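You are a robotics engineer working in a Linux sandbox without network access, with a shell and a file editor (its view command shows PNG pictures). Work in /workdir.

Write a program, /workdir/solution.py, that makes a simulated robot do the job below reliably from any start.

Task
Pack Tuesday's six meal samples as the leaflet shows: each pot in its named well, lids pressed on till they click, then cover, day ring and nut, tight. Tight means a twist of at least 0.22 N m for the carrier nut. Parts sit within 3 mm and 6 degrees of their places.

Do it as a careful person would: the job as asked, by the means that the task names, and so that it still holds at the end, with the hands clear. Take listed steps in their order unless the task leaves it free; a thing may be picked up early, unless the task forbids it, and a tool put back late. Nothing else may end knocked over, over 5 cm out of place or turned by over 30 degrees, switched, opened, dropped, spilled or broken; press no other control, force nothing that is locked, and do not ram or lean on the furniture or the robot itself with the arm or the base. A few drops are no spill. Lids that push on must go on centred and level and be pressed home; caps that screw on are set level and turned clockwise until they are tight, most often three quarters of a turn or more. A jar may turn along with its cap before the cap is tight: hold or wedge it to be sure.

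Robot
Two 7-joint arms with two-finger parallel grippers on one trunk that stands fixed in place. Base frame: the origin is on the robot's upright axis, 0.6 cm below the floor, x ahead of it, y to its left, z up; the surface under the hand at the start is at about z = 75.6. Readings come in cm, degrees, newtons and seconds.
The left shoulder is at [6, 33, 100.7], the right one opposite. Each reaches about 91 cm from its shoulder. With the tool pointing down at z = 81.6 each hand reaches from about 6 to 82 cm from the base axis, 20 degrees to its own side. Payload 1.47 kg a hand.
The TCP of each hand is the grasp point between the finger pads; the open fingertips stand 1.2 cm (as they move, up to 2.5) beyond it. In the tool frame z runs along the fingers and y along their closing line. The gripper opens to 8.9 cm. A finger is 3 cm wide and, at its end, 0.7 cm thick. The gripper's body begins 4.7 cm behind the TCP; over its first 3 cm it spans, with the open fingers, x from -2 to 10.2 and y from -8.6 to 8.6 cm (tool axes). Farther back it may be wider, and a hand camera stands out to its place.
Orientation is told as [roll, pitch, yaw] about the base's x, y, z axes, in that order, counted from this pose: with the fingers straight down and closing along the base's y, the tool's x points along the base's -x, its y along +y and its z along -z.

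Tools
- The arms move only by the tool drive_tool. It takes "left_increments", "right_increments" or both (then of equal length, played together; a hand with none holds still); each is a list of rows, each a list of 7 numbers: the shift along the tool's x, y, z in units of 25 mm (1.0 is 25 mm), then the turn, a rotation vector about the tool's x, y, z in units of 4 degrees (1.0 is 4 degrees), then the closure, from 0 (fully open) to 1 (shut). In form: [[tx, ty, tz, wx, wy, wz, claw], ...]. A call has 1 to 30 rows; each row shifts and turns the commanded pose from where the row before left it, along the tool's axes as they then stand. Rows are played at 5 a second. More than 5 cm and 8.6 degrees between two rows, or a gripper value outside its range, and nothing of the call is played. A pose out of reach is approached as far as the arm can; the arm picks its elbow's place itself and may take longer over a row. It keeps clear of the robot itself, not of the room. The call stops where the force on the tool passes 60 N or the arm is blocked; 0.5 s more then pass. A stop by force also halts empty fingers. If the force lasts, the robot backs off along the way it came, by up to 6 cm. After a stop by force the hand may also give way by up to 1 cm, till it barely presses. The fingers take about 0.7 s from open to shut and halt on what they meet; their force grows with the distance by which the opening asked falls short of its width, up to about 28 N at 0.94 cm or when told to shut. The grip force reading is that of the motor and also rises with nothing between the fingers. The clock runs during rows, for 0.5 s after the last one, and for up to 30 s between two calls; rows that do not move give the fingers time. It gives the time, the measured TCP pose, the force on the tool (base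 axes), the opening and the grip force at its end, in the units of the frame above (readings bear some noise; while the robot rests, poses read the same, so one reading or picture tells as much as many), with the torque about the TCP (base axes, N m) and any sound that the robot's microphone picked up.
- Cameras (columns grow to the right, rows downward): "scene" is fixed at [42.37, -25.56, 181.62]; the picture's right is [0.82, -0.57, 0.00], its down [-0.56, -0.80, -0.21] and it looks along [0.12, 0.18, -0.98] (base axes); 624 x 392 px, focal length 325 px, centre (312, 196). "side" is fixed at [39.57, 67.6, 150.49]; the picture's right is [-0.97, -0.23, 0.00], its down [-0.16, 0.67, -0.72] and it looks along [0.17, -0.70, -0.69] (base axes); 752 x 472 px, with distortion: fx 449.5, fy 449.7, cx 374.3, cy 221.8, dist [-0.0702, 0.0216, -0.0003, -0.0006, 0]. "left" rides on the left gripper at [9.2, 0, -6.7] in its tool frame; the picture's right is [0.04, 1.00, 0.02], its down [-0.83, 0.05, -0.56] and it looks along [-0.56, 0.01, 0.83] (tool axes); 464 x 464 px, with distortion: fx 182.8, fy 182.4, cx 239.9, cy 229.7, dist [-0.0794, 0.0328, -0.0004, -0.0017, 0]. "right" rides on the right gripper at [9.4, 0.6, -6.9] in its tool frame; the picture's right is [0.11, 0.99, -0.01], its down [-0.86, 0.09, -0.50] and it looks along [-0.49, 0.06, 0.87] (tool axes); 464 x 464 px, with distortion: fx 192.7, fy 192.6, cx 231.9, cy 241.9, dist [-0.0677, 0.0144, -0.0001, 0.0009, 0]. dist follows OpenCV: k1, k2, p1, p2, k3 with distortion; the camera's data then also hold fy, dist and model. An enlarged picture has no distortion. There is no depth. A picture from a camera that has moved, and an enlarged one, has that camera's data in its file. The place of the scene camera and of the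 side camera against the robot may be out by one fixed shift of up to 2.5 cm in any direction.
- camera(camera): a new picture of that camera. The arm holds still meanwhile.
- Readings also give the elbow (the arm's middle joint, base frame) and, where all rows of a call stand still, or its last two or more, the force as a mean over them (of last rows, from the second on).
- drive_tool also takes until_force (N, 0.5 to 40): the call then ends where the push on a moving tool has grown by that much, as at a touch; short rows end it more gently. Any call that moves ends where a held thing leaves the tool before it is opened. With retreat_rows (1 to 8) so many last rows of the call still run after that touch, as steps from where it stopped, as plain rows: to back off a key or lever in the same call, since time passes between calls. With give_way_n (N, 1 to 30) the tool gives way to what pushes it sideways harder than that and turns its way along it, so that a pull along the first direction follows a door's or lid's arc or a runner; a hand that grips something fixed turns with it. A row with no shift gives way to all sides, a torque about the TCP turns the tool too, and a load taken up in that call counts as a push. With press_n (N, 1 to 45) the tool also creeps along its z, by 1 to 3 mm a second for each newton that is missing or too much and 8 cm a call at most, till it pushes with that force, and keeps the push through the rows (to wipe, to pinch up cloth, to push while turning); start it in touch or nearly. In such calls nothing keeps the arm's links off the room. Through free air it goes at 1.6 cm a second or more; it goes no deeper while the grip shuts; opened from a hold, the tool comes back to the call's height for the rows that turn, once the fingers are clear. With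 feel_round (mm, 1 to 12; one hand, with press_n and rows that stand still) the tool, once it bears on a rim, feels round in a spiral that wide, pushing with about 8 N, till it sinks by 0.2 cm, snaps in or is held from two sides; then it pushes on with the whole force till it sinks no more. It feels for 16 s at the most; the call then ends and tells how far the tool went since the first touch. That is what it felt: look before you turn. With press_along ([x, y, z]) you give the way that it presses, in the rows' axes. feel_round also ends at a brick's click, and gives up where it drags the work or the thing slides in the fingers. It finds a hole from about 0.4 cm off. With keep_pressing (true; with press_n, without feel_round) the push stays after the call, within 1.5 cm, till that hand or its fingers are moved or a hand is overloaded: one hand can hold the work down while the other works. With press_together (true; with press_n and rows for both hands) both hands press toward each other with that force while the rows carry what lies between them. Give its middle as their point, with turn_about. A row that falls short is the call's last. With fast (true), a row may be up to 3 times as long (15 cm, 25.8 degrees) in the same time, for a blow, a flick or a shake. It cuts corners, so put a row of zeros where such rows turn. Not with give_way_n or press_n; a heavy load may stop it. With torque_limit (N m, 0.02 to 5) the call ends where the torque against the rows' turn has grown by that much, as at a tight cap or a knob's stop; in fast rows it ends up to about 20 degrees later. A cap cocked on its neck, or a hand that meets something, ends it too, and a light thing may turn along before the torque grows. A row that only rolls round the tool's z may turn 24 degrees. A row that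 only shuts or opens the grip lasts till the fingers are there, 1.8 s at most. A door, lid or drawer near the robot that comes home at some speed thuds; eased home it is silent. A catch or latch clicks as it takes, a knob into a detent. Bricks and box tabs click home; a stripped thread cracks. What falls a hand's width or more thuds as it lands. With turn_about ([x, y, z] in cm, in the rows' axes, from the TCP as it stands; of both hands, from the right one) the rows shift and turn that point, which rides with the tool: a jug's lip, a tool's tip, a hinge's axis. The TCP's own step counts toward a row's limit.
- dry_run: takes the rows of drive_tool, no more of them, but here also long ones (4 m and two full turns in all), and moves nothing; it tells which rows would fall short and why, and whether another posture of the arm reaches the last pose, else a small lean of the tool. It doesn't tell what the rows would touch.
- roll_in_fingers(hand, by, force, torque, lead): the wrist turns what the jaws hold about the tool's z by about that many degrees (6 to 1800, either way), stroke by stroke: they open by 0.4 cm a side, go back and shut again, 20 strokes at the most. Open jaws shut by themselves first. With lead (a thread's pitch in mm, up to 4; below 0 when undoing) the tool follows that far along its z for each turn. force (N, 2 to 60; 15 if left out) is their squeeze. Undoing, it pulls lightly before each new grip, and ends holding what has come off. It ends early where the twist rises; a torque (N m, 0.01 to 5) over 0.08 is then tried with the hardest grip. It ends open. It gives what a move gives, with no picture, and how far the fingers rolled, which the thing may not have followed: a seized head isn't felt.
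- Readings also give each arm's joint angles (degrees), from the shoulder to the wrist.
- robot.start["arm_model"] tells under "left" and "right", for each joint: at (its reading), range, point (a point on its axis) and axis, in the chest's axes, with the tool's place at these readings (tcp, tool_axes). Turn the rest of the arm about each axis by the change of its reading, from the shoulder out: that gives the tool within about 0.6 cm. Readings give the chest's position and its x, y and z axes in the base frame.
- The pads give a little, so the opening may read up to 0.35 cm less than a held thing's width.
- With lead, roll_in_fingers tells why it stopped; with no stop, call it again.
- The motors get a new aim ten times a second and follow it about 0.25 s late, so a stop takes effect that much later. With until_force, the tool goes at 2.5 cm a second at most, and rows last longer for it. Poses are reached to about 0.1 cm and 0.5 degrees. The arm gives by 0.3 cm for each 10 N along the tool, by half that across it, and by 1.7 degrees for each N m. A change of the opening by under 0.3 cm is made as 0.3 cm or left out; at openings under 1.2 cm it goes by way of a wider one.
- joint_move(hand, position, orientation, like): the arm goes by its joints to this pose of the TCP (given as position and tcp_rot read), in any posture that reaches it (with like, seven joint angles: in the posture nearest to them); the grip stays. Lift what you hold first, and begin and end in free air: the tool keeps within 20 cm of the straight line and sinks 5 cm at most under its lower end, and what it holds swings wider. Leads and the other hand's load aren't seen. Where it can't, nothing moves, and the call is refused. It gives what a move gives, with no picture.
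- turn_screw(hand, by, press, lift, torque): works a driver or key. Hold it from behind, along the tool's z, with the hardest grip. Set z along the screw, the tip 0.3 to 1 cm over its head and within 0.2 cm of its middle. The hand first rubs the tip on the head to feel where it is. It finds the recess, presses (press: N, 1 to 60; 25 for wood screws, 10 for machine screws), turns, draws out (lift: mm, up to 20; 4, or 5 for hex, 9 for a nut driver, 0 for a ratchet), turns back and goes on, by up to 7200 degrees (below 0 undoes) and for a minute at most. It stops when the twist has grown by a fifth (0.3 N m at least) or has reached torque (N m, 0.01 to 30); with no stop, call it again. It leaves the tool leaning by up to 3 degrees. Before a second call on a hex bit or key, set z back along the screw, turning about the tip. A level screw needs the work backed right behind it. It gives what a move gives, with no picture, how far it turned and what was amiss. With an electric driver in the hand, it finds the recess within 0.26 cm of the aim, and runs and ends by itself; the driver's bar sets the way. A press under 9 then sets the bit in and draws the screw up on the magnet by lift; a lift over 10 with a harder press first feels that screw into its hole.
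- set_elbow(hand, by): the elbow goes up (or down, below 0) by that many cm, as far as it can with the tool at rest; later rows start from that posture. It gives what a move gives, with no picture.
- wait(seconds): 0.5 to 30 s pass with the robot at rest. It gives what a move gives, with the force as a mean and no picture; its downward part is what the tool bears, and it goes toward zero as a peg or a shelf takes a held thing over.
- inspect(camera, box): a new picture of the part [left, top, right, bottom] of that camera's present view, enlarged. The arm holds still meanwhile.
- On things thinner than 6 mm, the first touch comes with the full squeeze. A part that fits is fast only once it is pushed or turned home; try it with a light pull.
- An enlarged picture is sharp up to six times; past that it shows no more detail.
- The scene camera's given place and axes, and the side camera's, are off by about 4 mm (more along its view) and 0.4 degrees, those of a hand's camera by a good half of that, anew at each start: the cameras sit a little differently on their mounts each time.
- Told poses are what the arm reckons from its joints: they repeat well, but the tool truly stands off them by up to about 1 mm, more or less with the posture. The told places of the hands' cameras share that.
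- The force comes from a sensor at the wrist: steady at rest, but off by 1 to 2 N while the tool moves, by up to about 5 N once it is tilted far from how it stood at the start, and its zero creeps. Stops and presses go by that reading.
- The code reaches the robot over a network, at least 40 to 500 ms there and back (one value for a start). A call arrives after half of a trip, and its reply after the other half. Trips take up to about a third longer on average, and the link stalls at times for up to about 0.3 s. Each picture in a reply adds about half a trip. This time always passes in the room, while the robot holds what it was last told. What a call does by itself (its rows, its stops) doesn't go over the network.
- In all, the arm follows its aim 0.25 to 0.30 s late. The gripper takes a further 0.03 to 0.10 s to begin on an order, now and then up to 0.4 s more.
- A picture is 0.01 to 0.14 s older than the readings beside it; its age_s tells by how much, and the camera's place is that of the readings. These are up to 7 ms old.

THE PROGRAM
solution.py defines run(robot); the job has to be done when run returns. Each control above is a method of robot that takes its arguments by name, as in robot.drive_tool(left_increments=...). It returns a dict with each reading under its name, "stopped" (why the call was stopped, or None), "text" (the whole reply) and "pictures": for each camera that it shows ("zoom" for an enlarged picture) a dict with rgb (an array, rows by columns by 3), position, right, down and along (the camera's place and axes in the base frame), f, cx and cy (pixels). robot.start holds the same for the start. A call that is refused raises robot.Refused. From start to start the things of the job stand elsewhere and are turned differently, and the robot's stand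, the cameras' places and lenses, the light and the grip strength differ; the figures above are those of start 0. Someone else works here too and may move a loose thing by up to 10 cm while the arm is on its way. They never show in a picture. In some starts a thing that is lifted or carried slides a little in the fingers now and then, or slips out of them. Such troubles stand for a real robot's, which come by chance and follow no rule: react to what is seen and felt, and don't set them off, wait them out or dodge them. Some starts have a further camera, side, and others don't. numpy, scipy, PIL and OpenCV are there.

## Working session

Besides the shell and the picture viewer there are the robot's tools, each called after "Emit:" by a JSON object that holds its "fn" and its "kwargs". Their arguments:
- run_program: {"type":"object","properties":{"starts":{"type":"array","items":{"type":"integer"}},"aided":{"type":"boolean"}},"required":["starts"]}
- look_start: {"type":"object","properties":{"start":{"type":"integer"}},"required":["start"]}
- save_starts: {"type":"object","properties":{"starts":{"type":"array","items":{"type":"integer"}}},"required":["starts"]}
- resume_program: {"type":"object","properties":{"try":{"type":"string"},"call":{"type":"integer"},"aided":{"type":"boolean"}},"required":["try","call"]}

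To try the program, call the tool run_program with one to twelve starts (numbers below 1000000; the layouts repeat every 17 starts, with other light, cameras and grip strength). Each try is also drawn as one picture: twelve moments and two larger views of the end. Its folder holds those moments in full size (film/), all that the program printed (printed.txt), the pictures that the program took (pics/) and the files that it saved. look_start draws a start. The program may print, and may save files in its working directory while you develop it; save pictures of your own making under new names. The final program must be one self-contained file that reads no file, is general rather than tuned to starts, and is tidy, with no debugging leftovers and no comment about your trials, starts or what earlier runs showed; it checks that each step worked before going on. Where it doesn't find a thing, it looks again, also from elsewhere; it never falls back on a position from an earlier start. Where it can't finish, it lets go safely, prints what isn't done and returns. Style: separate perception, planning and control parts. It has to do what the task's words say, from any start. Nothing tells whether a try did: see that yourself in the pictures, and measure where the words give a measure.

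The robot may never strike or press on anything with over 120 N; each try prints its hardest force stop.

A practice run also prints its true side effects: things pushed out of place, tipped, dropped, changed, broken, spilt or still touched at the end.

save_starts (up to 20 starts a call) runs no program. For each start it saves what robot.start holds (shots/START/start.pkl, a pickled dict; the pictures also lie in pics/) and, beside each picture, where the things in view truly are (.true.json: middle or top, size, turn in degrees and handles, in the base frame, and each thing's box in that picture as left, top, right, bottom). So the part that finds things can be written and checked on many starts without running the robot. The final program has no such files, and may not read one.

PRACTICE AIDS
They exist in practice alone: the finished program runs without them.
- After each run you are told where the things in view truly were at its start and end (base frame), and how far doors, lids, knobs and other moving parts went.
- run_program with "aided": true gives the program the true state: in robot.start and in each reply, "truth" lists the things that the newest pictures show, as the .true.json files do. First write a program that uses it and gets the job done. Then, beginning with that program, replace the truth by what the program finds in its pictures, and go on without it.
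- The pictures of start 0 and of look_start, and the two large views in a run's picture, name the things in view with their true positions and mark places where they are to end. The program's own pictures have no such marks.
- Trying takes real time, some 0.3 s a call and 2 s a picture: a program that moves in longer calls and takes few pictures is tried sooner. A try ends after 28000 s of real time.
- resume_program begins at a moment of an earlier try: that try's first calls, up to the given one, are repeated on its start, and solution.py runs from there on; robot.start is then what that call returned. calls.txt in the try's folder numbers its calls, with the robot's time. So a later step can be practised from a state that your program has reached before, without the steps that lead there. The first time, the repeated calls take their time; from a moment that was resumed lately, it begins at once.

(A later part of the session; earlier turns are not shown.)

```bash
cd /workdir && cat src/4_plan.py
```

```text
# ======================================================================================
# Planning
# ======================================================================================

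FINGERS_DOWN = np.diag([-1.0, 1.0, -1.0])
FULL_OPENING = 8.9
FINGER_HALF_WIDTH = 1.6


def tool_axes(yaw, tilt=0.0):
    """The tool turned about the vertical, its fingers tilted away from its camera."""
    return Rotation.from_euler("yz", [-tilt, yaw], degrees=True).as_matrix() @ FINGERS_DOWN


def swing(start, end):
    """The least turn that takes one direction to another, as a rotation vector."""
    return unit(np.cross(start, end)) * angle_between(start, end)


def tip_length(opening):
    """How far the fingertips stand beyond the TCP; the fingers swing on links."""
    return np.sqrt(5.5 ** 2 - (opening / 2 - 0.9) ** 2) - 3.02


@dataclass
class Pose:
    position: np.ndarray
    axes: np.ndarray

    def moved(self, shift, turn=np.eye(3), pivot=np.zeros(3)):
        return Pose(turn @ (self.position - pivot) + pivot + shift, turn @ self.axes)

    def raised(self, height):
        return self.moved(UP * height)

    def to_base(self, part):
        return part.moved(self.position, self.axes)

    def to_tool(self, part):
        return part.moved(-self.position, self.axes.T, self.position)


def hand_outline(opening, held=None):
    """Points on the hand and on what it holds, in tool axes, each with its margin."""
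    tip, half = tip_length(opening), opening / 2
    across = np.linspace(-FINGER_HALF_WIDTH, FINGER_HALF_WIDTH, 5)
    points = []
    for back, thick in ((0.0, 0.7), (0.9, 1.2), (1.9, 1.3), (3.0, 1.35), (4.0, 1.5)):
        points.append(grid(across, (-half - thick, -half, half, half + thick), [tip - back], [0.0]))
    elbow = np.interp(opening, (0, 5, 8.9), (5.4, 7.3, 8.6)), np.interp(opening, (0, 5, 8.9), (-3.4, -4.6, -6.7))
    for y, z in [*np.linspace((half + 1.5, tip - 4.0), elbow, 6)[1:], (elbow[0] - 1, elbow[1] - 2)]:
        points.append(grid((-0.5, 0.5), (-y, y), [z], [0.35]))
    points += [grid(np.linspace(-2, 2, 4), np.linspace(-4.8, 4.8, 8), [-4.6], [0.6]),
               grid((-2.3, 0, 2.3), (-4.8, 0, 4.8), [-6.3], [0.6]),
               grid((-5.8, -2.5, 0.5, 3.5), (-5, 0, 5), (-8, -10, -12), [0.4]),
               grid((8, 10, 11.8), (-1.6, 0, 1.6), (-6.2, -8, -10), [0.5]),
               grid((6, 8), [0], [-11], [1.5])]
    for back in (14.5, 17, 20, 24, 28):
        points.append(np.column_stack([5.2 * heading(np.arange(8) * 45.0) - UP * back, np.full(8, 0.5)]))
    if held is not None:
        rims = [(radius * held.scale * share, height * held.scale, ALL)
                for radius, *ends in held.shape.stack for height in ends
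                for share in np.arange(1, 0, -1.5 / radius)]
        surface = rim_samples(held.base, held.axes, rims, int(6 * held.radius))[:, :3]
        points.append(np.column_stack([surface, np.zeros(len(surface))]))
    return np.vstack(points)


def hand_solids(pose, opening):
    """The fingers and the gripper's body, roughly."""
    back, tip = -pose.axes[:, 2], tip_length(opening)
    solids = [Cylinder(pose.position + 4.4 * back, back, 4.2, 24.0)]
    for side in (-1, 1):
        for x in (-0.9, 0.0, 0.9):
            base = pose.position + pose.axes @ [x, side * (opening / 2 + 0.75), tip + 0.1]
            solids.append(Cylinder(base, back, 0.85, 7.0))
        base = pose.position + pose.axes @ [0, side * (opening / 2 + 2.0), tip - 4.0]
        solids.append(Cylinder(base, back, 1.9, 6.0))
    return solids


def hand_space(pose, opening):
    """The room that the other hand leaves to this one and to its camera."""
    camera = Cylinder(pose.position + pose.axes @ [3.0, 0.0, -8.5], pose.axes[:, 0], 3.0, 9.0)
    return [solid.shrunk(-1.0) for solid in (*hand_solids(pose, opening), camera)]


def clearances(poses, outline, solids, enough=3.0):
    """For each pose, the least gap between the outline and the solids, up to `enough`."""
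    points = np.stack([outline[:, :3] @ pose.axes.T + pose.position for pose in poses])
    middle = points.mean((0, 1))
    extent = np.linalg.norm(points - middle, axis=2).max() + enough + outline[:, 3].max()
    gaps = np.full(len(poses), enough)
    for solid in solids:
        if solid.distance(middle) < extent:
            gaps = np.minimum(gaps, (solid.distance(points) - outline[:, 3]).min(1))
    return gaps


class Arm:
    """What an arm can reach, and the ways on which it goes."""
    TOOL_LENGTH, WRIST_OFFSET, STRETCH, FOLD = 24.7, 7.6, 63.0, 17.0
    SPIN_MARGIN = 18.0

    def __init__(self, side):
        self.side = side
        self.sign = 1 if side == "left" else -1
        self.shoulder = np.array([6.0, 33.0 * self.sign, 100.7])
        self.rest = Pose(np.array([33.0, 50.0 * self.sign, 100.0]), tool_axes(85 * self.sign))
        self.favoured_spin = 70.0
        self.other_at_rest = Cylinder(np.array([32.0, -46.0 * self.sign, 60.0]), UP, 11.0, 80.0)

    def spin(self, pose):
        """How far the wrist is turned, from 0 to 360; both ends lie just past its stops."""
        upright = rotation(swing(pose.axes[:, 2], -UP)) @ pose.axes
        return self.sign * (bearing(-upright[:, 0]) - bearing(pose.position - self.shoulder)) % 360

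    def pose_at(self, position, spin, lean=np.zeros(3)):
        yaw = bearing(position - self.shoulder) + self.sign * spin
        return Pose(position, rotation(lean) @ tool_axes(yaw))

    def spare_reach(self, pose):
        """About how many cm the pose lies within the arm's limits."""
        along = pose.axes[:, 2]
        wrist = pose.position - self.TOOL_LENGTH * along - self.shoulder
        span = np.hypot(np.linalg.norm(np.cross(wrist, along)) - self.WRIST_OFFSET, wrist @ along)
        turn = 180 - self.SPIN_MARGIN - abs(self.spin(pose) - 180)
        return min(self.STRETCH - span, span - self.FOLD, turn / 3)

    def between(self, start, end, step, turn):
        """Poses along the straight way to `end`, on which the wrist keeps off its stops."""
        a, b = (np.r_[pose.position, self.spin(pose), swing(-UP, pose.axes[:, 2])]
                for pose in (start, end))
        sweep = np.degrees(level_distance(a, b) / min(
            level_distance(place, self.shoulder) for place in (a, (a + b) / 2, b)))
        angle = abs(b[3] - a[3]) + np.linalg.norm(b[4:] - a[4:]) + sweep
        count = int(max(np.linalg.norm(b[:3] - a[:3]) / step, angle / turn)) + 1
        return [self.pose_at(c[:3], c[3], c[4:]) for c in np.linspace(a, b, count + 1)[1:]]

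    def route(self, start, end, outline, solids, floor):
        """Waypoints of a short clear way: up, across with the outline above `floor`, and down."""
        def lowest(pose):
            return (outline[:, :3] @ pose.axes[2]).min() + pose.position[2]

        def length(way):
            return sum(np.linalg.norm(b.position - a.position) for a, b in itertools.pairwise(way))

        ways = []
        for height, back_start, back_end, back_middle in itertools.product(
                floor + np.array([0, 2.5, 6.5, 10, 16]), (0, 4, 9), (0, 4, 9), (0, 12)):
            a, b = (pose.moved(np.array([-back, 0, max(height - lowest(pose), 0)]))
                    for pose, back in ((start, back_start), (end, back_end)))
            way = [start, a, b, end]
            if back_middle:
                across = self.between(a, b, 10.0, 30.0)
                way.insert(2, across[(len(across) - 1) // 2].moved(np.array([-back_middle, 0, 0])))
            ways.append(way)

        ends = clearances([start, end], outline, solids) - 0.15
        reach = min(0.0, self.spare_reach(start), self.spare_reach(end)) - 0.7
        least, best = min(0.7, *ends) - 0.2, (-np.inf, None)
        for way in sorted(ways, key=length):
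            spare = np.inf
            for a, b in itertools.pairwise(way):
                wanted = min(1.5, ends[0] if a is start else np.inf, ends[1] if b is end else np.inf)
                poses = self.between(a, b, 1.5, 10.0)
                gap = clearances(poses, outline, solids).min()
                within = min(map(self.spare_reach, poses[::-4])) - reach
                spare = min(spare, gap - wanted, within) if gap > least and within > -0.8 else -np.inf
                if spare <= best[0]:
                    break
            if spare > best[0]:
                best = (spare, way[1:])
            if spare >= 0:
                break
        if best[1] is None:
            raise Setback(f"the {self.side} hand has no clear way")
        return best[1]


FINGER_GAP = 0.4  # on each side of a part, when the fingers come down round it or let it go
LEAST_GAP = 0.1
GRASP_TILTS = (0, 10, -10, 20, -20, 28, -28, 34, 40, -45, -55)


@dataclass
class Transfer:
    """One hand's carrying of a part to a goal."""
    cost: float
    arm: Arm
    part: Part
    goal: Part
    pick: Pose
    place: Pose


def grasp_pose(part, yaw, tilt, tips):
    """A grasp across the part's axis, with the fingers' lowest corner `tips` above its underside."""
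    edge = 0.8 * np.clip(tilt / 20, -1, 1)  # where the part's axis crosses the fingers' ends
    height = tips * part.scale + (FINGER_HALF_WIDTH - abs(edge)) * abs(np.sin(np.radians(tilt)))
    axes = rotation(swing(UP, part.axis)) @ tool_axes(yaw, tilt)
    return Pose(part.base + height * part.axis - axes @ [edge, 0, tip_length(part.grip_width)], axes)


def best_pose(arm, poses, outline, solids, rise):
    """The pose with most room and reach, also on the way down to it from `rise` above, and its cost."""
    spare = np.array([min(arm.spare_reach(pose), arm.spare_reach(pose.raised(rise))) for pose in poses])
    poses, spare = [pose for pose, left in zip(poses, spare) if left > 0], spare[spare > 0]
    if not poses:
        return np.inf, None
    gaps = np.min([clearances([pose.raised(height) for pose in poses], outline, solids, 1.0)
                   for height in (0, rise)], 0)
    costs = (2 * (1.0 - gaps) ** 2 + 0.1 * np.maximum(4 - spare, 0)
             + np.abs([arm.spin(pose) - arm.favoured_spin for pose in poses]) / 250)
    costs[gaps < LEAST_GAP] = np.inf
    return costs.min(), poses[costs.argmin()]


def plan_direct(scene, arms, part, goal, rise):
    """The best way for one hand to carry the part to its goal, or None."""
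    outline, solids = hand_outline(part.grip_width + 2 * FINGER_GAP), scene.obstacles([part])
    options = [(abs(tilt) / 60 + (tilt / 25) ** 2 + 0.5 * rank ** 2, tilt, tips)
               for tilt in GRASP_TILTS for rank, tips in enumerate(part.shape.tips)
               if tips + abs(tilt) / 75 < part.height / part.scale - 0.5]
    best = None
    for (cost, tilt, tips), arm in itertools.product(sorted(options), arms):
        ends = []
        for place, height in ((goal, rise), (part, hover_height(part))):
            if cost < (best.cost if best else np.inf):
                poses = [grasp_pose(place, yaw, tilt, tips) for yaw in np.arange(0, 360, 6.0)]
                extra, pose = best_pose(arm, poses, outline, [*solids, arm.other_at_rest], height)
                cost += extra
                ends.append(pose)
        if cost < (best.cost if best else np.inf):
            best = Transfer(cost, arm, part, goal, pick=ends[1], place=ends[0])
    return best


def hover_height(part):
    """How far above its grasp a hand stops to look at a part."""
    return part.grip_depth + 2.0


def free_places(scene, arms, part):
    """Level places where the part can stand clear of all else, those that both hands reach first."""
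    cart, solids = scene.cart, scene.obstacles([part])[1:]
    offsets = grid(np.arange(part.radius + 2, 30, 1.5), np.arange(-36, 37, 1.5), [0.0])
    places = cart.front + offsets @ rotation(cart.yaw * UP).T
    room = np.min([solid.distance(places + UP) for solid in solids], 0) - part.radius
    stretch = np.max([level_distance(places, arm.shoulder) for arm in arms], 0)
    costs = np.maximum(stretch, 62) - 3 * np.minimum(room, 3) + 0.1 * level_distance(places, part.base)
    chosen = []
    for index in np.argsort(costs):
        if room[index] > 1.0 and all(level_distance(places[index], other) > 3 for other in chosen):
            chosen.append(places[index])
            yield part.upright_at(scene.floor_under(places[index]))


def plan_transfer(scene, arms, parts, goal, rise):
    """The next carry towards the goal: straight there, or to where the other hand can take over."""
    options = []
    for part in parts:
        if direct := plan_direct(scene, arms, part, goal, rise):
            options.append(direct)
            if direct.cost < 1:
                break
    if options:
        return min(options, key=lambda option: option.cost)
    for part in parts:
        for stop in itertools.islice(free_places(scene, arms, part), 12):
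            later = replace(scene, loose=[other for other in scene.loose if other is not part])
            if plan_direct(later, arms, stop, goal, rise):
                if first := plan_direct(scene, arms, part, stop, hover_height(part)):
                    return first
    raise Setback(f"no hand can bring the {goal.name} to its place")


def aligned(pose, held, goal):
    """The pose nearest to this one in which the held part is at its goal."""
    part = pose.to_base(held)
    return pose.moved(goal.base - part.base, rotation(swing(part.axis, goal.axis)), part.base)


def plan_set_down(scene, arm, pose, held):
    """A free place for a part that is in the hand already, and the pose there."""
    outline = hand_outline(held.grip_width + 2 * FINGER_GAP)
    solids = [*scene.obstacles(), arm.other_at_rest]
    for goal in itertools.islice(free_places(scene, [arm], pose.to_base(held)), 20):
        poses = [aligned(pose, held, goal).moved(0, rotation(turn * UP), goal.base)
                 for turn in range(0, 360, 15)]
        cost, place = best_pose(arm, poses, outline, solids, 3.0)
        if cost < np.inf:
            return goal, place
    raise Setback(f"there is no free place for the {held.name}")


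def plan_carrier_shift(scene):
    """A short free slide for a carrier that stands too far off or too near the shelf; or None."""
    carrier, cart = scene.carrier, scene.cart

    def excess(centre):
        return np.maximum((centre - cart.front) @ heading(cart.yaw) - 24.0, centre[..., 0] - 67.5)

    shifts = grid(np.arange(-4.5, 0.1, 0.5), np.arange(-3, 3.1, 0.25), [0.0])
    shifts = shifts[np.linalg.norm(shifts, axis=1) < 4.6]
    way = carrier.on_post(-0.5) + shifts * np.linspace(0.25, 1, 4)[:, None, None]
    solids = [side for tray in scene.trays for side in tray.rim()]
    solids += scene.part_solids(scene.packed.values())
    room = np.min([solid.distance(way).min(0) for solid in [cart.shelf(), *solids]], 0)
    costs = (3 * np.maximum(excess(carrier.centre + shifts) + 2.5, 0) + np.linalg.norm(shifts, axis=1)
             + 30 * np.maximum(Carrier.PLATE_RADIUS * carrier.scale + 0.2 - room, 0))
    shift = shifts[costs.argmin()]
    return shift if excess(carrier.centre) > 0 and shift[0] < -1 else None


def fingertips_at(arm, point, spin, lean):
    """The pose with the lowest edge of the shut fingers at this point."""
    pose = arm.pose_at(point, spin, lean)
    tips = grid((-FINGER_HALF_WIDTH, FINGER_HALF_WIDTH), (-0.7, 0.7), [tip_length(0)]) @ pose.axes.T
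    return pose.moved(-tips[tips[:, 2] < tips[:, 2].min() + 0.05].mean(0))


def plan_press(scene, arms, point, present):
    """An arm and a pose to push on a point from above; the first arm stands at `present`."""
    outline, solids = hand_outline(0.0), [scene.cart.shelf(), *scene.carrier.post()]
    for lean, arm in itertools.product((0, 8, 16, 24, 32), arms):
        leaning = lean * heading(bearing(point - arm.shoulder) - 90)
        spins = sorted(range(20, 341, 10), key=lambda spin: abs(spin - arms[0].spin(present)))
        for pose in (fingertips_at(arm, point, spin, leaning) for spin in spins):
            if arm.spare_reach(pose.raised(2)) > 1.5 and clearances([pose], outline, solids) > 1.0:
                return arm, pose
    raise Setback("no hand can press there")


@dataclass
class Screwing:
    """One hand turns the nut between two spins of its wrist; the other holds the carrier."""
    turner: Arm
    spins: tuple  # where a clockwise stroke begins and where it ends
    holder: Arm
    hold: Pose


def holding_poses(scene, arm):
    """Poses in which the shut fingers, coming from outside, bear on the plate between two wells."""
    carrier, outline, solids = scene.carrier, hand_outline(0.0), scene.obstacles()
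    for gap, lean, facing in itertools.product(range(6), (26, 33), (90, 180, 270)):
        outward = carrier.yaw + 30 + 60 * gap
        point = carrier.centre + (Carrier.PLATE_RADIUS * carrier.scale - 0.55) * heading(outward)
        spin = arm.sign * (outward + facing - bearing(point - arm.shoulder)) % 360
        pose = fingertips_at(arm, point, spin, lean * heading(outward + 90))
        way = [pose.raised(0.5).moved(-back * pose.axes[:, 2]) for back in (0, 1.5, 3, 5, 7)]
        room = min(*clearances(way, outline, solids, 0.5), *clearances(way, outline, [scene.cart.shelf()]) - 2)
        if room > -0.1 and min(map(arm.spare_reach, way)) > 0.5:
            yield room, pose


def plan_screwing(scene, arms, position, opening):
    """Shares out the work for a nut that is gripped with the TCP at this position."""
    spins, outline, options = np.arange(20, 341, 10), hand_outline(opening), []
    for turner, holder in itertools.permutations(arms):
        turning = [turner.pose_at(position, spin) for spin in spins]
        reach = turner.spare_reach(turning[9])
        for room, hold in holding_poses(scene, holder):
            apart = angle_between(*heading(bearing(np.array([hold.position, turner.shoulder]) - position)))
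            solids = [scene.cart.shelf(), *(solid.shrunk(-0.8) for solid in hand_space(hold, 0.0))]
            labels, count = ndimage.label(clearances(turning, outline, solids) > 0.8)
            for label in range(1, count + 1):
                first, last = spins[labels == label][[0, -1]]
                ends = (first, min(last, first + 200))[::-turner.sign]
                merit = (min(last - first, 150) + 10 * min(reach, 5) + min(apart, 100) + 100 * room
                         - abs(holder.spin(hold) - holder.favoured_spin) / 8)
                if last - first >= 40 and reach > -1 and apart > 50:
                    options.append((merit, Screwing(turner, ends, holder, hold)))
    if not options:
        raise Setback("the hands can't both get at the carrier to tighten the nut")
    return max(options, key=lambda option: option[0])[1]
```

```bash
cd /workdir && cat src/6_control.py
```

```text
# ======================================================================================
# Control
# ======================================================================================

class Hand:
    """One arm with its gripper and its camera."""
    REST_POSTURE = [-30, -30, 0, 138, 0, 70, -125]

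    def __init__(self, robot, side):
        self.robot, self.side, self.arm = robot, side, Arm(side)
        self.opening = FULL_OPENING  # as asked of the fingers
        self.held = None             # the part in the fingers, in tool axes
        self.clicks = 0              # how many of its moves made something click
        self.mount_error = np.zeros(6)
        self.read(robot.start)
        self.lens = robot.camera(camera=side)["pictures"][side]
        self.mount = self.pose.axes.T @ (self.lens["position"] - self.pose.position)
        self.mount_axes = {key: self.pose.axes.T @ self.lens[key] for key in ("right", "down", "along")}

    def read(self, reply):
        def reading(name):
            return np.array(reply[f"{self.side}_{name}"], float)

        turn = Rotation.from_euler("xyz", reading("tcp_rot"), degrees=True).as_matrix()
        self.pose = Pose(reading("position"), turn @ FINGERS_DOWN)
        self.force, self.torque = reading("ft_force"), reading("ft_torque")
        self.width = float(reading("grip_width"))
        self.joints = reading("joint angles")
        sounds = [line for line in reply.get("text", "").splitlines() if "heard" in line]
        self.clicks += sum(line.count("snap") + line.count("click") - line.count("pop") for line in sounds)
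        self.stopped = reply.get("stopped")

    @property
    def facing(self):
        """The side, seen from above, on which the camera rides."""
        return self.pose.axes[:, 0] * LEVEL

    def rows(self, poses):
        """Rows from the present pose through these; what one loses by rounding, the next makes up."""
        rows, at = [], self.pose
        for pose in poses:
            shift = (at.axes.T @ (pose.position - at.position)).round(2)
            turn = Rotation.from_matrix(at.axes.T @ pose.axes).as_rotvec(degrees=True).round(1)
            at = Pose(at.position + at.axes @ shift, at.axes @ rotation(turn))
            rows.append(np.r_[shift / 2.5, turn / 4, 1 - self.opening / FULL_OPENING].tolist())
        return rows

    def play(self, rows, **options):
        """Plays rows of any number; tells whether they all ran."""
        for first in range(0, len(rows), 30):
            increments = {f"{self.side}_increments": rows[first:first + 30]}
            self.read(self.robot.drive_tool(**increments, **options))
            if self.held is not None and (
                    "left the tool" in str(self.stopped) or self.width < self.opening + 0.3):
                name, self.held = self.held.name, None
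                raise Setback(f"the {name} slipped out of the {self.side} hand")
            if self.stopped:
                return False
        return True

    def travel(self, waypoints):
        """Goes through free air, starting and ending gently."""
        step = 4.0 if self.held is None else 2.5
        poses = [self.pose]
        for waypoint in waypoints:
            if not (np.allclose(waypoint.position, poses[-1].position)
                    and np.allclose(waypoint.axes, poses[-1].axes)):
                poses += self.arm.between(poses[-1], waypoint, step, 8.0)
        if len(poses) == 1:
            return
        poses[-1:] = self.arm.between(*poses[-2:], step / 2, 8.0)
        poses[:2] = self.arm.between(*poses[:2], step / 2, 8.0)
        if not self.play(self.rows(poses)):
            raise Setback(f"the {self.side} hand was stopped: {self.stopped}")
        if np.linalg.norm(self.pose.position - poses[-1].position) > 1.5:
            raise Setback(f"the {self.side} hand fell short of its aim")

    def feel(self, goal, force=5.0, step=0.5, by=None):
        """Goes to the goal, by way of `by`, unless it touches something; tells whether it got there."""
        way = [self.pose, goal] if by is None else [self.pose, by, goal]
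        poses = [pose for a, b in itertools.pairwise(way) for pose in self.arm.between(a, b, step, 3.0)]
        return self.play(self.rows(poses), until_force=force)

    def feel_round(self):
        """Bears down lightly and circles, till the held part drops into or onto its seat."""
        self.play(self.rows([self.pose] * 3), press_n=8.0, feel_round=3.0,
                  press_along=(-self.pose.axes[2]).tolist())

    def settle(self):
        """Holds still for fresh and steady readings."""
        self.play(self.rows([self.pose] * 4))

    def shift(self, vector, step=1.0):
        """Shifts the arm's aim, whatever the tool bears on."""
        count = int(np.linalg.norm(vector) / step) + 1
        return self.play(self.rows([self.pose.moved(vector * (i + 1) / count) for i in range(count)]))

    def back_off(self, distance):
        """Takes any push off the tool and draws it back along its fingers."""
        self.shift(1.2 * UP)
        self.feel(self.pose.moved(-distance * self.pose.axes[:, 2]), 10.0)

    def roll(self, angle, step, shift=np.zeros(3), **options):
        """Turns the arm's aim about the tool's axis, clockwise from above, and shifts it on the way."""
        shares = np.linspace(0, 1, int(np.ceil(abs(angle) / step)) + 1)[1:]
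        poses = [Pose(self.pose.position + share * shift, self.pose.axes @ rotation(share * angle * UP))
                 for share in shares]
        return self.play(self.rows(poses), **options)

    def set_fingers(self, opening):
        self.opening, self.held = min(opening, FULL_OPENING), None
        self.play(self.rows([self.pose]))

    def grip(self, part):
        """Shuts the fingers on the part, which centres it between them."""
        self.set_fingers(part.grip_width - 1.4)
        if abs(self.width + 0.1 - part.grip_width) > 0.4:
            raise Setback(f"the fingers read {self.width:.1f} cm, not the width of the {part.name}")
        held = self.pose.to_tool(part)
        self.held = held.moved(-held.middle * [0, 1, 0])

    def let_go(self):
        self.set_fingers(self.width + 0.1 + 2 * FINGER_GAP)

    def push_down(self, force, until=lambda: False):
        """From a touch on, adds to the push step by step; gives how far the aim was shifted.

        Under a load the arm also gives way outwards, so its aim is led inwards as it sinks.
        """
        inward = unit((self.arm.shoulder - self.pose.position) * LEVEL)
        total = np.zeros(3)
        self.settle()
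        while self.force[2] < force - 2 and total[2] > -2.8 and not until():
            depth = 0.065 * min(force - self.force[2], 8)
            step = depth * (0.3 * inward - UP) + 0.012 * self.force * LEVEL
            if not self.shift(step, 0.3):
                raise Setback(f"the {self.side} hand was stopped: {self.stopped}")
            total += step
        return total

    def press(self, force, peaks, until):
        """Pushes steadily, then in brief surges to each of the peaks, until it has its effect; then lifts."""
        sunk = self.push_down(force, until)
        for peak in peaks:
            if not (until() or self.stopped) and self.force[2] > force / 2:
                surge = sunk * (peak / self.force[2] - 1)
                self.play(self.rows([self.pose.moved(share * surge)
                                     for share in (0.25, 0.5, 0.75, 0.9, 1, 1, 1, 1, 0.5, 0, 0)]))
        self.shift(2.5 * UP - sunk * (not self.stopped))

    def twist(self, torque, angle):
        """Grips and turns on in small steps, by `angle` at most; tells whether the torque was reached."""
        unloaded = self.torque[2]
        self.set_fingers(0.0)
        for _ in range(int(angle / 3)):
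            self.roll(3.0, 1.5)
            if self.torque[2] - unloaded >= torque:
                return True
        return False

    def take_rest_posture(self):
        rest = self.arm.rest
        self.read(self.robot.joint_move(
            hand=self.side, position=rest.position.tolist(),
            orientation=[0.0, 0.0, float(bearing(-rest.axes[:, 0]))], like=self.REST_POSTURE))

    def viewpoint(self, target, spin, tilt, distance):
        """A pose from which the camera sees the target clear of the fingers."""
        along = self.mount_axes["along"]
        edge = np.degrees(np.arctan2(-along[0], along[2]) - np.arctan(self.lens["cy"] / self.lens["f"]))
        sight = rotation([0, -(max(edge, -15) + 45) / 2, 0]) @ UP
        outward = bearing(target - self.arm.shoulder)
        axes = tool_axes(outward + self.arm.sign * spin, tilt)
        upright = Pose(target - axes @ (self.mount + distance * sight), axes)
        poses = [upright.moved(0, rotation(lean * heading(outward - 90)), target)
                 for lean in range(0, 45, 3)]
        return max(poses, key=lambda pose: min(self.arm.spare_reach(pose), 1.0))

    def look(self, points, margin=1.0):
        """An enlarged picture of these points, with a margin round them."""
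        camera = dict(self.lens, position=self.pose.position + self.pose.axes @ self.mount,
                      **{key: self.pose.axes @ axis for key, axis in self.mount_axes.items()})
        whole = View(camera, self.mount_error)
        around = np.reshape(points, (-1, 1, 3)) + margin * heading(np.arange(8) * 45.0)
        pixels = whole.project(around.reshape(-1, 3)).clip(0, whole.size)
        size = np.clip(np.ptp(pixels, axis=0).max(), whole.size.min() / 6, whole.size.min())
        corner = np.clip((pixels.min(0) + pixels.max(0) - size) / 2, 0, whole.size - size).astype(int)
        reply = self.robot.inspect(camera=self.side, box=[*corner.tolist(), *(corner + int(size)).tolist()])
        return View(reply["pictures"]["zoom"], self.mount_error, hand_solids(self.pose, self.width))
```

```bash
cd /workdir && sed -n 1,270p src/8_job.py
```

```text
# ======================================================================================
# The job
# ======================================================================================

@dataclass(frozen=True)
class Step:
    """A part's way into the carrier; heights are nominal and count from the top of the plate."""
    name: str
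    part: str
    pot: str      # the pot whose well it goes to, or "" for the post
    entry: float  # the height of its underside at which it begins to fit in
    seat: float   # and that at which it comes to rest by itself

    def goal(self, scene):
        carrier = scene.carrier
        foot = carrier.well(self.pot) if self.pot else carrier.centre
        return Part(self.part, kind_of(self.part), carrier.scale, foot + self.seat * carrier.scale * UP)


STEPS = (*(Step(pot, pot, pot, Carrier.WELL_HEIGHT, 0.0) for pot in POTS),
         *(Step(lid_step(pot), "lid", pot, 5.9, 4.88) for pot in POTS),
         Step("cover", "cover", "", Carrier.ROD_TOP, Carrier.SHOULDER),
         Step("day ring", "Tuesday ring", "", Carrier.ROD_TOP, 8.37),
         Step("nut", "nut", "", Carrier.ROD_TOP, 10.3))
SPARE_PARTS = ("Monday ring", "Wednesday ring")
WORK_AREA = np.array([55.0, 5.0, 76.8])  # about where the carrier is sought at first
LID_HOME, LID_FORCE, LID_PEAKS = 4.7, 28.0, (35, 41, 47, 52)
NUT_HOME, NUT_PITCH, HOLDING_FORCE = 9.67, 0.125, 12.0
NUT_TWISTS = (0.38, 0.33, 0.28)  # N m; the lesser ones serve where the pads slip first
ATTEMPTS = (70, 70, 130, 30, 190, 100, 250)  # the wrists' favoured spin in each attempt at a step


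class Packer:
    def __init__(self, robot):
        self.robot = robot
        self.hands = [Hand(robot, "left"), Hand(robot, "right")]
        self.arms = [hand.arm for hand in self.hands]
        self.scene = None
        self.calibrated = self.surveyed = self.nut_tight = False
        self.done = []

    def hand_of(self, arm):
        return self.hands[self.arms.index(arm)]

    def other(self, hand):
        return self.hands[1 - self.hands.index(hand)]

    # ---- moving about ----

    def go(self, hand, pose):
        """Takes the hand to a pose in free air, clear of the scene and of the other hand."""
        carrier, other = self.scene.carrier, self.other(hand)
        if hand.held is None:
            later = hand_outline(hand.opening)
        else:
            later = hand_outline(hand.width, hand.held.moved(-0.8 * hand.held.grip_depth * hand.pose.axes[2]))
        outline = np.vstack([hand_outline(hand.width, hand.held), later])
        solids = [*self.scene.obstacles(), *hand_space(other.pose, other.width)]
        over_pots = carrier.table + 6.5 * carrier.scale + 1.6
        hand.travel(hand.arm.route(hand.pose, pose, outline, solids, over_pots))

    def rest(self, hand):
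        if level_distance(hand.pose.position, hand.arm.rest.position) > 2:
            self.go(hand, hand.arm.rest)
            if abs(hand.joints[2]) > 30:
                hand.take_rest_posture()

    def go_alone(self, hand, pose):
        self.rest(self.other(hand))
        self.go(hand, pose)

    def view(self, hand, target, radius, spin, tilt, distance):
        """Takes the hand's camera to a viewpoint and looks at the target."""
        outline, solids = hand_outline(FULL_OPENING), [*self.scene.obstacles(), hand.arm.other_at_rest]
        spin += abs(hand.arm.favoured_spin - ATTEMPTS[0]) / 4
        poses = [hand.viewpoint(target, spin, tilt, distance).moved(np.array([-back, 0, back / 2]))
                 for back in range(0, 16, 2)]
        hand.opening = FULL_OPENING
        self.go_alone(hand, poses[clearances(poses, outline, solids, 2.5).argmax()])
        return hand.look(target, radius)

    # ---- finding things ----

    def first_sight(self):
        """A rough place of the carrier, from whichever camera shows it."""
        def pictures():
            yield from (hand.lens for hand in self.hands)
            yield self.robot.camera(camera="scene")["pictures"]["scene"]
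            for across, hand in itertools.product((10, 28), self.hands):
                hand.travel([hand.arm.pose_at(np.array([42, across * hand.arm.sign, 112.0]), 35)])
                picture = self.robot.camera(camera=hand.side)["pictures"][hand.side]
                hand.travel([hand.arm.rest])
                yield picture

        for picture in pictures():
            if carrier := sight_carrier(View(picture), WORK_AREA, 34):
                return carrier
        raise Setback("no camera shows the carrier")

    def circle_carrier(self, hand):
        """Three views of the empty carrier from different sides, and what they make of it."""
        views, sightings = [], []
        for radius, spin, tilt, distance in ((20, 100, 0, 38), (13, 160, -10, 27), (12.5, 35, 22, 28)):
            middle = self.scene.carrier.centre
            views.append(self.view(hand, middle, radius, spin, tilt, distance))
            sightings.append(sight_carrier(views[-1], middle, radius + 5))
            if sightings[-1] is None:
                raise Setback(f"the {hand.side} camera doesn't show the carrier")
            self.scene.carrier = sightings[0]
        self.scene.carrier = triangulate_carrier(views, sightings)
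        return views

    def touch_plate(self, hand):
        """The height of the carrier's plate, felt on the floor of a well."""
        carrier = self.scene.carrier
        poses = [fingertips_at(hand.arm, well, spin, np.zeros(3))
                 for well in carrier.wells() for spin in range(20, 341, 10)]
        cost, pose = best_pose(hand.arm, poses, hand_outline(0.0) + [0, 0, 0, 1.0],
                               [self.scene.cart.shelf(), *carrier.post()], 5.0)
        if cost == np.inf:
            raise Setback("no well is in reach")
        hand.set_fingers(0.0)
        self.go(hand, pose.raised(4.5))
        if hand.feel(pose.raised(-2.5), 4.0, 0.2):
            raise Setback("the fingers didn't meet the carrier's plate")
        height = hand.pose.position[2] - tip_length(0.0)
        hand.shift(5 * UP)
        return height

    def calibrate(self):
        """Measures the empty carrier and, by it, how each hand's camera sits on its mount."""
        for hand in self.hands:
            hand.take_rest_posture()
        carrier = self.first_sight()
        self.scene = Scene(carrier, Cart(carrier.on_post(-Carrier.PLATE_HEIGHT) - [24, 0, 0], 0.0))
        height, all_views, carriers = None, [], []
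        for hand in sorted(self.hands, key=lambda hand: level_distance(hand.arm.shoulder, carrier.centre)):
            views = self.circle_carrier(hand)
            height = height or self.touch_plate(hand)
            self.scene.carrier = at_height(self.scene.carrier, views[0], height)
            views += [self.view(hand, self.scene.carrier.centre, 11, spin, 0, 16) for spin in (40, 120)]
            self.scene.carrier, fit = calibrate_camera(views, self.scene.carrier)
            carriers.append(self.scene.carrier)
            if (fit.support < 0.78 or np.abs(fit.values[-6:]).max() > 1.2
                    or level_distance(carriers[0].centre, carriers[-1].centre) > 0.6):
                raise Setback("the views of the carrier don't agree")
            hand.mount_error = fit.values[-6:]
            all_views += [view.corrected(hand.mount_error) for view in views]
        carrier = replace(carriers[-1], scale=np.mean([carrier.scale for carrier in carriers]))
        self.scene.carrier = replace(carrier, names=name_wells(all_views, carrier))
        self.calibrated = True

    def survey(self):
        """Finds the carrier, the trays and every standing part anew; gives its views of the cart."""
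        hands = sorted(self.hands, key=lambda hand: -level_distance(hand.pose.position, hand.arm.rest.position))
        views = []
        for hand, spin in itertools.product(hands, (80, 140)):
            views.append(self.view(hand, self.scene.carrier.centre, 22, spin, 0, 40))
            if found := find_assembly(views[-1], replace(self.scene, loose=[])):
                self.scene = replace(found, loose=self.scene.loose)
                break
        else:
            raise Setback("the carrier isn't to be seen")

        carrier, trays, fronts, backs = self.scene.carrier, [], [], []
        for hand in hands:
            def beside(x, y, z=0.0):
                return carrier.on_post(-Carrier.PLATE_HEIGHT) + [x, y * hand.arm.sign, z]

            backs.append(self.view(hand, beside(15, 17, 9), 18, 25, 35, 38))
            fronts.append(self.view(hand, beside(-14, 10), 22, 80, 0, 36))
            above = [self.view(hand, beside(-1, 26), 25, spin, 0, 41) for spin in (135, 45)]
            score, tray = find_tray([*above, fronts[-1]], beside(0, 26), carrier.scale)
            trays += [tray] if score > 0.35 else []
            views += above
        cart = find_cart(fronts, backs, carrier, trays)
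        self.scene = replace(self.scene, cart=cart, trays=trays, loose=[])
        wanted = [step.part for step in STEPS if step.name not in self.scene.packed]
        views += fronts + backs
        find_parts(views, self.scene, [*wanted, *SPARE_PARTS])
        self.surveyed = True
        return views

    def track_carrier(self, view, blockers=()):
        """Brings the belief about the carrier in line with a close view.

        Gives the small upward shift with which this view shows everything.
        """
        scene, fit = fit_assembly([view], self.scene, 0.6, blockers)
        if fit.support < CLEAR_ASSEMBLY:
            raise Setback("the carrier isn't where it was")
        self.scene = scene
        return fit.values[2] * UP

    # ---- handling parts ----

    def pick(self, hand, transfer):
        part, rise = transfer.part, hover_height(transfer.part)
        hand.opening = min(part.grip_width + 2 * FINGER_GAP, FULL_OPENING)
        self.go_alone(hand, transfer.pick.raised(rise))
        view = hand.look([part.base, part.top], part.radius + 1.0)
        seen, fit = find_loose(view, part, [solid.shrunk(0.2) for solid in self.scene.things([part])])
        if fit.support < CLEAR_FIT or level_distance(seen.middle, part.middle) > 0.8:
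            raise Setback(f"the {part.name} isn't where it was")
        grasp = transfer.pick.moved(seen.base - part.base, seen.axes @ part.axes.T, part.base)
        if not (hand.feel(grasp.raised(rise - 1.5)) and hand.feel(grasp, 5.0, 0.4)):
            raise Setback(f"the fingers met something on their way down to the {part.name}")
        hand.grip(seen)
        self.scene.loose.remove(part)
        hand.shift(rise * UP)

    def check_grasp(self, hand, view):
        """Measures how the held part sits in the fingers now."""
        seen, fit = find_held(view, hand.pose.to_base(hand.held), hand.pose.axes)
        if fit.support < CLEAR_FIT:
            raise Setback(f"the {part.name} doesn't sit in the fingers as it did")
        hand.held = hand.pose.to_tool(seen)
        return seen

    def lower(self, hand, goal, depth):
        """Lowers the held part onto its goal, and gives how far it stays above.

        The part fits in over the last `depth` cm; if it catches there, the hand feels for the way in.
        """
        pose = aligned(hand.pose, hand.held, goal)

        def left():
            return hand.pose.to_base(hand.held).base[2] - goal.base[2]

        if hand.feel(pose.raised(depth + 0.6), 6.0):
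            hand.feel(pose.raised(-0.25), 6.0, 0.25, by=pose.raised(depth + 0.3))
        if abs(left() - depth) < 0.45 < depth:
            hand.feel(hand.pose.raised(-left() - 0.25), 7.0, 0.2)
        if abs(left() - depth) < 0.45 < depth:
            hand.feel_round()
        return left()

    def release(self, hand):
        """Takes the push off the held part, lets it go and rises clear of it."""
        part = hand.pose.to_base(hand.held)
        if hand.force[2] > 3:
            hand.shift(0.06 * (hand.force[2] - 1.5) * UP)
        hand.let_go()
        hand.shift(hover_height(part) * UP)
        return part

    def set_down(self, hand, goal, place):
        self.go(hand, place.raised(3.0))
        held = hand.pose.to_base(hand.held)
        self.check_grasp(hand, hand.look([held.base, held.top], held.radius + 1.0))
        if self.lower(hand, goal, 0.2) > 0.8:
            raise Setback(f"something lies where the {goal.name} was to be set down")
        self.release(hand)
        self.scene.loose.append(goal)

    def insert(self, hand, step, place, rise):
        """Puts the held part into the carrier, looking at both just before."""
        depth = (step.entry - step.seat) * self.scene.carrier.scale
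        self.go(hand, place.raised(rise))
        for _ in range(3):
            held, goal = hand.pose.to_base(hand.held), step.goal(self.scene)
            view = hand.look([held.top, goal.base + 5 * hand.facing], held.radius + 2.5)
            self.track_carrier(view, self.check_grasp(hand, view).solids())
            left = self.lower(hand, step.goal(self.scene), depth)
            if left < max(0.35, depth - 1.2):
                self.release(hand)
                return
            hand.shift((rise - left + 0.4) * UP)
        raise Setback(f"the {step.part} stops {left:.1f} cm above its seat")
```

```bash
cd /workdir && sed -n 271,520p src/8_job.py; cat dev/x2.py; cat dev/resume.py; cat dev/build.sh
```

```text
    def check_seat(self, hand, step):
        """Tells whether the part is at its seat; it counts as packed only if it sits right."""
        goal = step.goal(self.scene)
        view = hand.look([goal.top, goal.base + 5 * hand.facing], goal.radius + 3.0)
        offset = self.track_carrier(view, goal.solids())
        goal = step.goal(self.scene)
        cores = [solid.shrunk(0.2) for solid in self.scene.things()]
        _, seated_fit = fit_part([view], goal.moved(offset), SEATED, 0.3, cores)
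        askew, askew_fit = fit_part([view], goal.moved(offset), UNSETTLED, 0.8, cores)
        if seated_fit.support > max(CLEAR_FIT, askew_fit.support - 0.12):
            self.scene.packed[step.name] = goal
        elif askew_fit.support > CLEAR_FIT:
            self.scene.loose.append(askew)
        return max(seated_fit.support, askew_fit.support) > CLEAR_FIT

    def look_at_seat(self, step):
        """Goes to see whether the step's part is at its seat."""
        goal = step.goal(self.scene)
        if not (transfer := plan_direct(self.scene, self.arms, goal, goal, hover_height(goal))):
            return False
        hand = self.hand_of(transfer.arm)
        hand.opening = FULL_OPENING
        self.go_alone(hand, transfer.place.raised(hover_height(goal) + 4))
        return self.check_seat(hand, step)

    def seek_missing(self, step, views):
        """A part that doesn't stand on the cart may have been left in its seat, or have fallen."""
        needed = sum(later.part == step.part and later.name not in self.scene.packed for later in STEPS)
        found = [part for part in self.scene.loose if part.name == step.part]
        doubtful = [part for part in found if part.clarity < SURE_SIGHT]
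        if step.name in self.scene.packed or len(found) - len(doubtful) >= needed:
            return
        sure = [part for part in self.scene.loose if part not in doubtful]
        if self.look_at_seat(step):
            self.scene.loose = [part for part in self.scene.loose if part not in doubtful]
        elif fallen := find_fallen(views, replace(self.scene, loose=sure), step.part):
            apart = [part for part in doubtful if level_distance(part.middle, fallen.middle) > part.radius]
            self.scene.loose = [*sure, fallen, *apart[:needed - 1]]

    def bring(self, step):
        """One carry towards the step's seat."""
        goal = step.goal(self.scene)
        parts = sorted((part for part in self.scene.loose if part.name == step.part),
                       key=lambda part: level_distance(part.base, goal.base))
        if not parts:
            raise Setback(f"the {step.part} isn't to be seen")
        rise = (step.entry - step.seat) * goal.scale + max(2.0, goal.grip_depth + 0.3)
        transfer = plan_transfer(self.scene, self.arms, parts, goal, rise)
        hand = self.hand_of(transfer.arm)
        self.pick(hand, transfer)
        if transfer.goal is goal:
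            self.insert(hand, step, transfer.place, rise)
            if not self.check_seat(hand, step):
                raise Setback(f"the {step.part} isn't at its seat")
        else:
            self.set_down(hand, transfer.goal, transfer.place)

    def draw_carrier_near(self):
        """Slides the carrier by its post, if it has been pushed to where the hands can't work on it."""
        carrier, shift = self.scene.carrier, plan_carrier_shift(self.scene)
        knob = Part("post", "nut", carrier.scale, carrier.on_post(NUT_HOME))
        if shift is None or not (transfer := plan_direct(self.scene, self.arms, knob, knob, 3.5)):
            return
        hand = self.hand_of(transfer.arm)
        opening = hand.opening = knob.grip_width + 2 * FINGER_GAP
        self.go_alone(hand, transfer.pick.raised(3.5))
        self.track_carrier(hand.look(knob.base, 9.0))
        if not hand.feel(transfer.pick.moved(self.scene.carrier.centre - carrier.centre)):
            raise Setback("the fingers met something on their way down to the post")
        hand.set_fingers(0.0)
        start = hand.pose.position
        hand.feel(hand.pose.moved(shift), 15.0, 0.3)
        self.scene = self.scene.with_carrier_moved((hand.pose.position - start) * LEVEL, 0.0)
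        hand.set_fingers(opening)
        hand.shift(3.5 * UP)
        self.track_carrier(hand.look(knob.base + shift, 9.0))

    def lids_home(self):
        """Whether as many lids have clicked as are on the pots."""
        lids = sum(part.kind == "lid" for part in self.scene.packed.values())
        return sum(hand.clicks for hand in self.hands) >= lids

    def press_lid(self, step):
        """Pushes on the lid's middle, harder and harder, until it clicks."""
        lid = self.scene.packed[step.name]
        hands = sorted(self.hands, key=lambda hand: level_distance(hand.pose.position, lid.base))
        arm, pose = plan_press(self.scene, [hand.arm for hand in hands], lid.top, hands[0].pose)
        hand = self.hand_of(arm)
        hand.opening = 0.0
        self.go_alone(hand, pose.raised(1.8))
        hand.set_fingers(0.0)
        self.track_carrier(hand.look(lid.top + 5 * hand.facing, 7.0))
        if hand.feel(pose.raised(-1.2), 4.0, 0.3):
            raise Setback(f"the fingers didn't meet the {step.name}")
        hand.press(LID_FORCE, LID_PEAKS, self.lids_home)
        if not self.lids_home():
            del self.scene.packed[step.name]
            raise Setback(f"the {step.name} didn't click")
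        lid = self.scene.packed[step.name]
        self.scene.packed[step.name] = lid.moved((LID_HOME - step.seat) * lid.scale * UP)

    def hold_carrier(self, hand, pose):
        """Bears down on the carrier's plate, so that the carrier can't turn along with the nut."""
        if hand.feel(pose.raised(0.5)):
            hand.feel(pose.raised(-1.0), 4.0, 0.3)
        if np.linalg.norm(hand.pose.position - pose.position) > 0.85:
            raise Setback("the fingers didn't come to rest on the carrier's plate")
        hand.push_down(HOLDING_FORCE)

    def tighten_nut(self):
        """Screws the nut down with one hand while the other holds the carrier."""
        nut = self.scene.packed["nut"]
        opening = nut.grip_width + 1.4
        position = grasp_pose(nut, 0, 0, 0.55).position
        plan = plan_screwing(self.scene, self.arms, position, opening)
        turner, holder = self.hand_of(plan.turner), self.hand_of(plan.holder)
        above = plan.turner.pose_at(position, np.mean(plan.spins)).raised(3.5)

        def nut_shift():
            self.sight_nut(turner)
            return self.scene.packed["nut"].base - nut.base

        turner.opening, holder.opening = opening, 0.0
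        self.go_alone(turner, above)
        if not self.nut_tight:
            self.go(holder, plan.hold.moved(nut_shift() * LEVEL - 7 * plan.hold.axes[:, 2]))
            self.hold_carrier(holder, plan.hold.moved(nut_shift() * LEVEL))
            start = plan.turner.pose_at(position + nut_shift(), plan.spins[0])
            turner.travel([start.raised(3.0)])
            if not (turner.feel(start.raised(1.8)) and turner.feel(start)):
                raise Setback("the fingers met something on their way down to the nut")
            self.nut_tight = self.screw(turner, holder, abs(plan.spins[1] - plan.spins[0]), opening)
            turner.shift(3.5 * UP)
            turner.travel([above])
            holder.back_off(8.0)
            self.rest(holder)
        gap = self.sight_nut(turner)
        if gap > 0.3 or not self.nut_tight:
            self.nut_tight = False
            raise Setback(f"the nut isn't tight; it stands {gap:.1f} cm above the day ring")

    def sight_nut(self, hand):
        """Finds the nut on its thread from above, and gives its gap to the day ring."""
        view = hand.look(self.scene.packed["nut"].base, 9.0)
        offset = self.track_carrier(view, hand_solids(self.other(hand).pose, self.other(hand).width))
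        nut, fit = fit_part([view], self.scene.packed["nut"], ON_THREAD, 0.6)
        if fit.support < CLEAR_FIT:
            del self.scene.packed["nut"]
            raise Setback("the nut isn't on the post")
        self.scene.packed["nut"] = nut
        return (nut.base - offset - self.scene.carrier.on_post(NUT_HOME))[2]

    def screw(self, turner, holder, sweep, opening):
        """Runs the nut down stroke by stroke, then tightens it; tells whether it took the twist."""
        lead = -NUT_PITCH * self.scene.carrier.scale * sweep / 360 * UP
        first_spin, lowest = turner.arm.spin(turner.pose), turner.pose.position[2] - 0.7
        for _ in range(int(9 * 360 / sweep)):
            turner.set_fingers(0.0)
            yielding = 0.01 * turner.force * LEVEL
            free = turner.roll(sweep, 8.0, yielding + lead * (turner.pose.position[2] > lowest),
                               torque_limit=0.09)
            yielding = 0.01 * turner.force * LEVEL
            turner.set_fingers(opening)
            turner.roll(-abs(turner.arm.spin(turner.pose) - first_spin), 8.0, yielding)
            if not free:
                break
        holder.push_down(HOLDING_FORCE)  # a stop takes the push off both hands
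        for twist in NUT_TWISTS:
            tight = turner.twist(twist, 39)
            turner.set_fingers(opening)
            if tight:
                return True
            turner.roll(-abs(turner.arm.spin(turner.pose) - first_spin), 8.0)
        return False

    # ---- the order of things ----

    def do(self, step):
        if not self.surveyed:
            self.make_safe()
            if not self.calibrated:
                self.calibrate()
            self.seek_missing(step, self.survey())
            self.draw_carrier_near()
        for _ in range(5):
            if step.name not in self.scene.packed:
                self.bring(step)
        if step.name not in self.scene.packed:
            raise Setback(f"the {step.part} doesn't stay in its seat")
        if step.part == "lid":
            self.press_lid(step)
        if step.part == "nut":
            self.tighten_nut()
        if not self.lids_home():
            raise Setback("a lid has come loose")

    def make_safe(self):
        """Empties the hands and draws them back from what they touch."""
        for hand in self.hands:
            if hand.held is not None:
                try:
                    self.set_down(hand, *plan_set_down(self.scene, hand.arm, hand.pose, hand.held))
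                except Setback as setback:
                    print(f"setting down: {setback}")
            if hand.held is not None:
                hand.feel(hand.pose.raised(self.scene.carrier.table - hand.pose.position[2]))
            if hand.width > hand.opening + 0.3:
                hand.let_go()
            if self.scene and hand.pose.position[2] < self.scene.carrier.table + 15:
                hand.back_off(4.0)

    def attempt(self, action, *arguments):
        """Tries an action, looking at everything anew after each setback; tells whether it worked."""
        for spin in ATTEMPTS:
            for arm in self.arms:
                arm.favoured_spin = spin
            try:
                action(*arguments)
                return True
            except (Setback, self.robot.Refused) as setback:
                print(f"Setback: {setback}.")
                self.surveyed = False
        return False

    def withdraw(self):
        self.make_safe()
        for hand in self.hands if self.scene else ():
            self.rest(hand)

    def pack(self):
        for step in STEPS[len(self.done):]:
            if not self.attempt(self.do, step):
                break
            self.done.append(step)
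        self.attempt(self.withdraw)


def run(robot):
    packer = Packer(robot)
    packer.pack()
    left = [step.name for step in STEPS if step not in packer.done]
    print("Not done: " + ", ".join(left) if left else "All is packed and the nut is tight.")

# test only: drop parts on the way, survey, and go on with the next part
import random as _rnd
def _drop(self,hand,step,place,rise):
    tr=hand.travel
    def part_way(way):
        poses=[hand.pose]
        for w in way:poses+=hand.arm.between(poses[-1],w,2.5,8.0)
        n=_rnd.randint(2,len(poses)-1);rows=hand.rows(poses[1:n+3])
        for r in rows[n-1:]:r[6]=1-min(hand.width+1.5,8.9)/8.9
        hand.opening=min(hand.width+1.5,8.9);hand.held=None;hand.play(rows)
        print('dropped',step.name,n,len(poses))
    hand.travel=part_way
    try:self.go(hand,place.raised(rise))
    finally:del hand.travel
    raise Setback('test drop')
_ins=Packer.insert
def _pack(self):
    _rnd.seed(int(self.hands[0].lens['rgb'].sum()))
    for step in STEPS:
        drop=_rnd.random()<(.5 if step.pot else 1)
        if step.part=='lid' and step.pot not in self.scene.packed:drop=True
        Packer.insert=_drop if drop else _ins
        try:self.do(step)
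        except Setback as e:
            if 'test' not in str(e):print(step.name,e)
            self.surveyed=False
    self.make_safe();self.survey()
Packer.pack=_pack
Packer.look_at_seat=lambda s,x:0
def print(*a):_log('!!',*a)
# usage: python dev/resume.py 016_start6 273 [extra.py]  -> builds solution.py that goes on from that state
import sys,base64,subprocess,zlib
run,call=sys.argv[1],int(sys.argv[2])
b=base64.b64encode(zlib.compress(open(f'/workdir/runs/{run}/{call:03d}_state.pkl','rb').read())).decode()
open('/workdir/dev/_res.py','w').write(f'''
import base64 as _b64, zlib as _z
def _revive(o):
    if isinstance(o,(list,tuple)):return type(o)(map(_revive,o))
    if isinstance(o,dict):
        d={{k:_revive(v) for k,v in o.items() if k!='_cls'}}
        if '_cls' not in o:return d
        x=object.__new__(globals()[o['_cls']]);x.__dict__.update(d);return x
    return o
_init=Packer.__init__
def _i(s,robot):
    _init(s,robot);_CALL[0]+={call}
    s.scene,errs,ops,name=_revive(_pk.loads(_z.decompress(_b64.b64decode("{b}"))))[:4]
    for h,e,o in zip(s.hands,errs,ops):h.mount_error,h.opening=e,o
    s.calibrated=s.surveyed=True
    s.done=list(STEPS[:[x.name for x in STEPS].index(name)])
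    s.hands[0].clicks=sum(x.part=='lid' for x in s.done)
Packer.__init__=_i
''')
subprocess.run(['bash','/workdir/dev/build.sh','debug','_res',*sys.argv[3:]])
cd /workdir; cat src/[0-9]_*.py > solution.py; for f in "$@"; do cat dev/$f.py >> solution.py; done; python -m pyflakes solution.py 2>/dev/null | grep -v redefinition; python -c "import ast;ast.parse(open('solution.py').read())"
```

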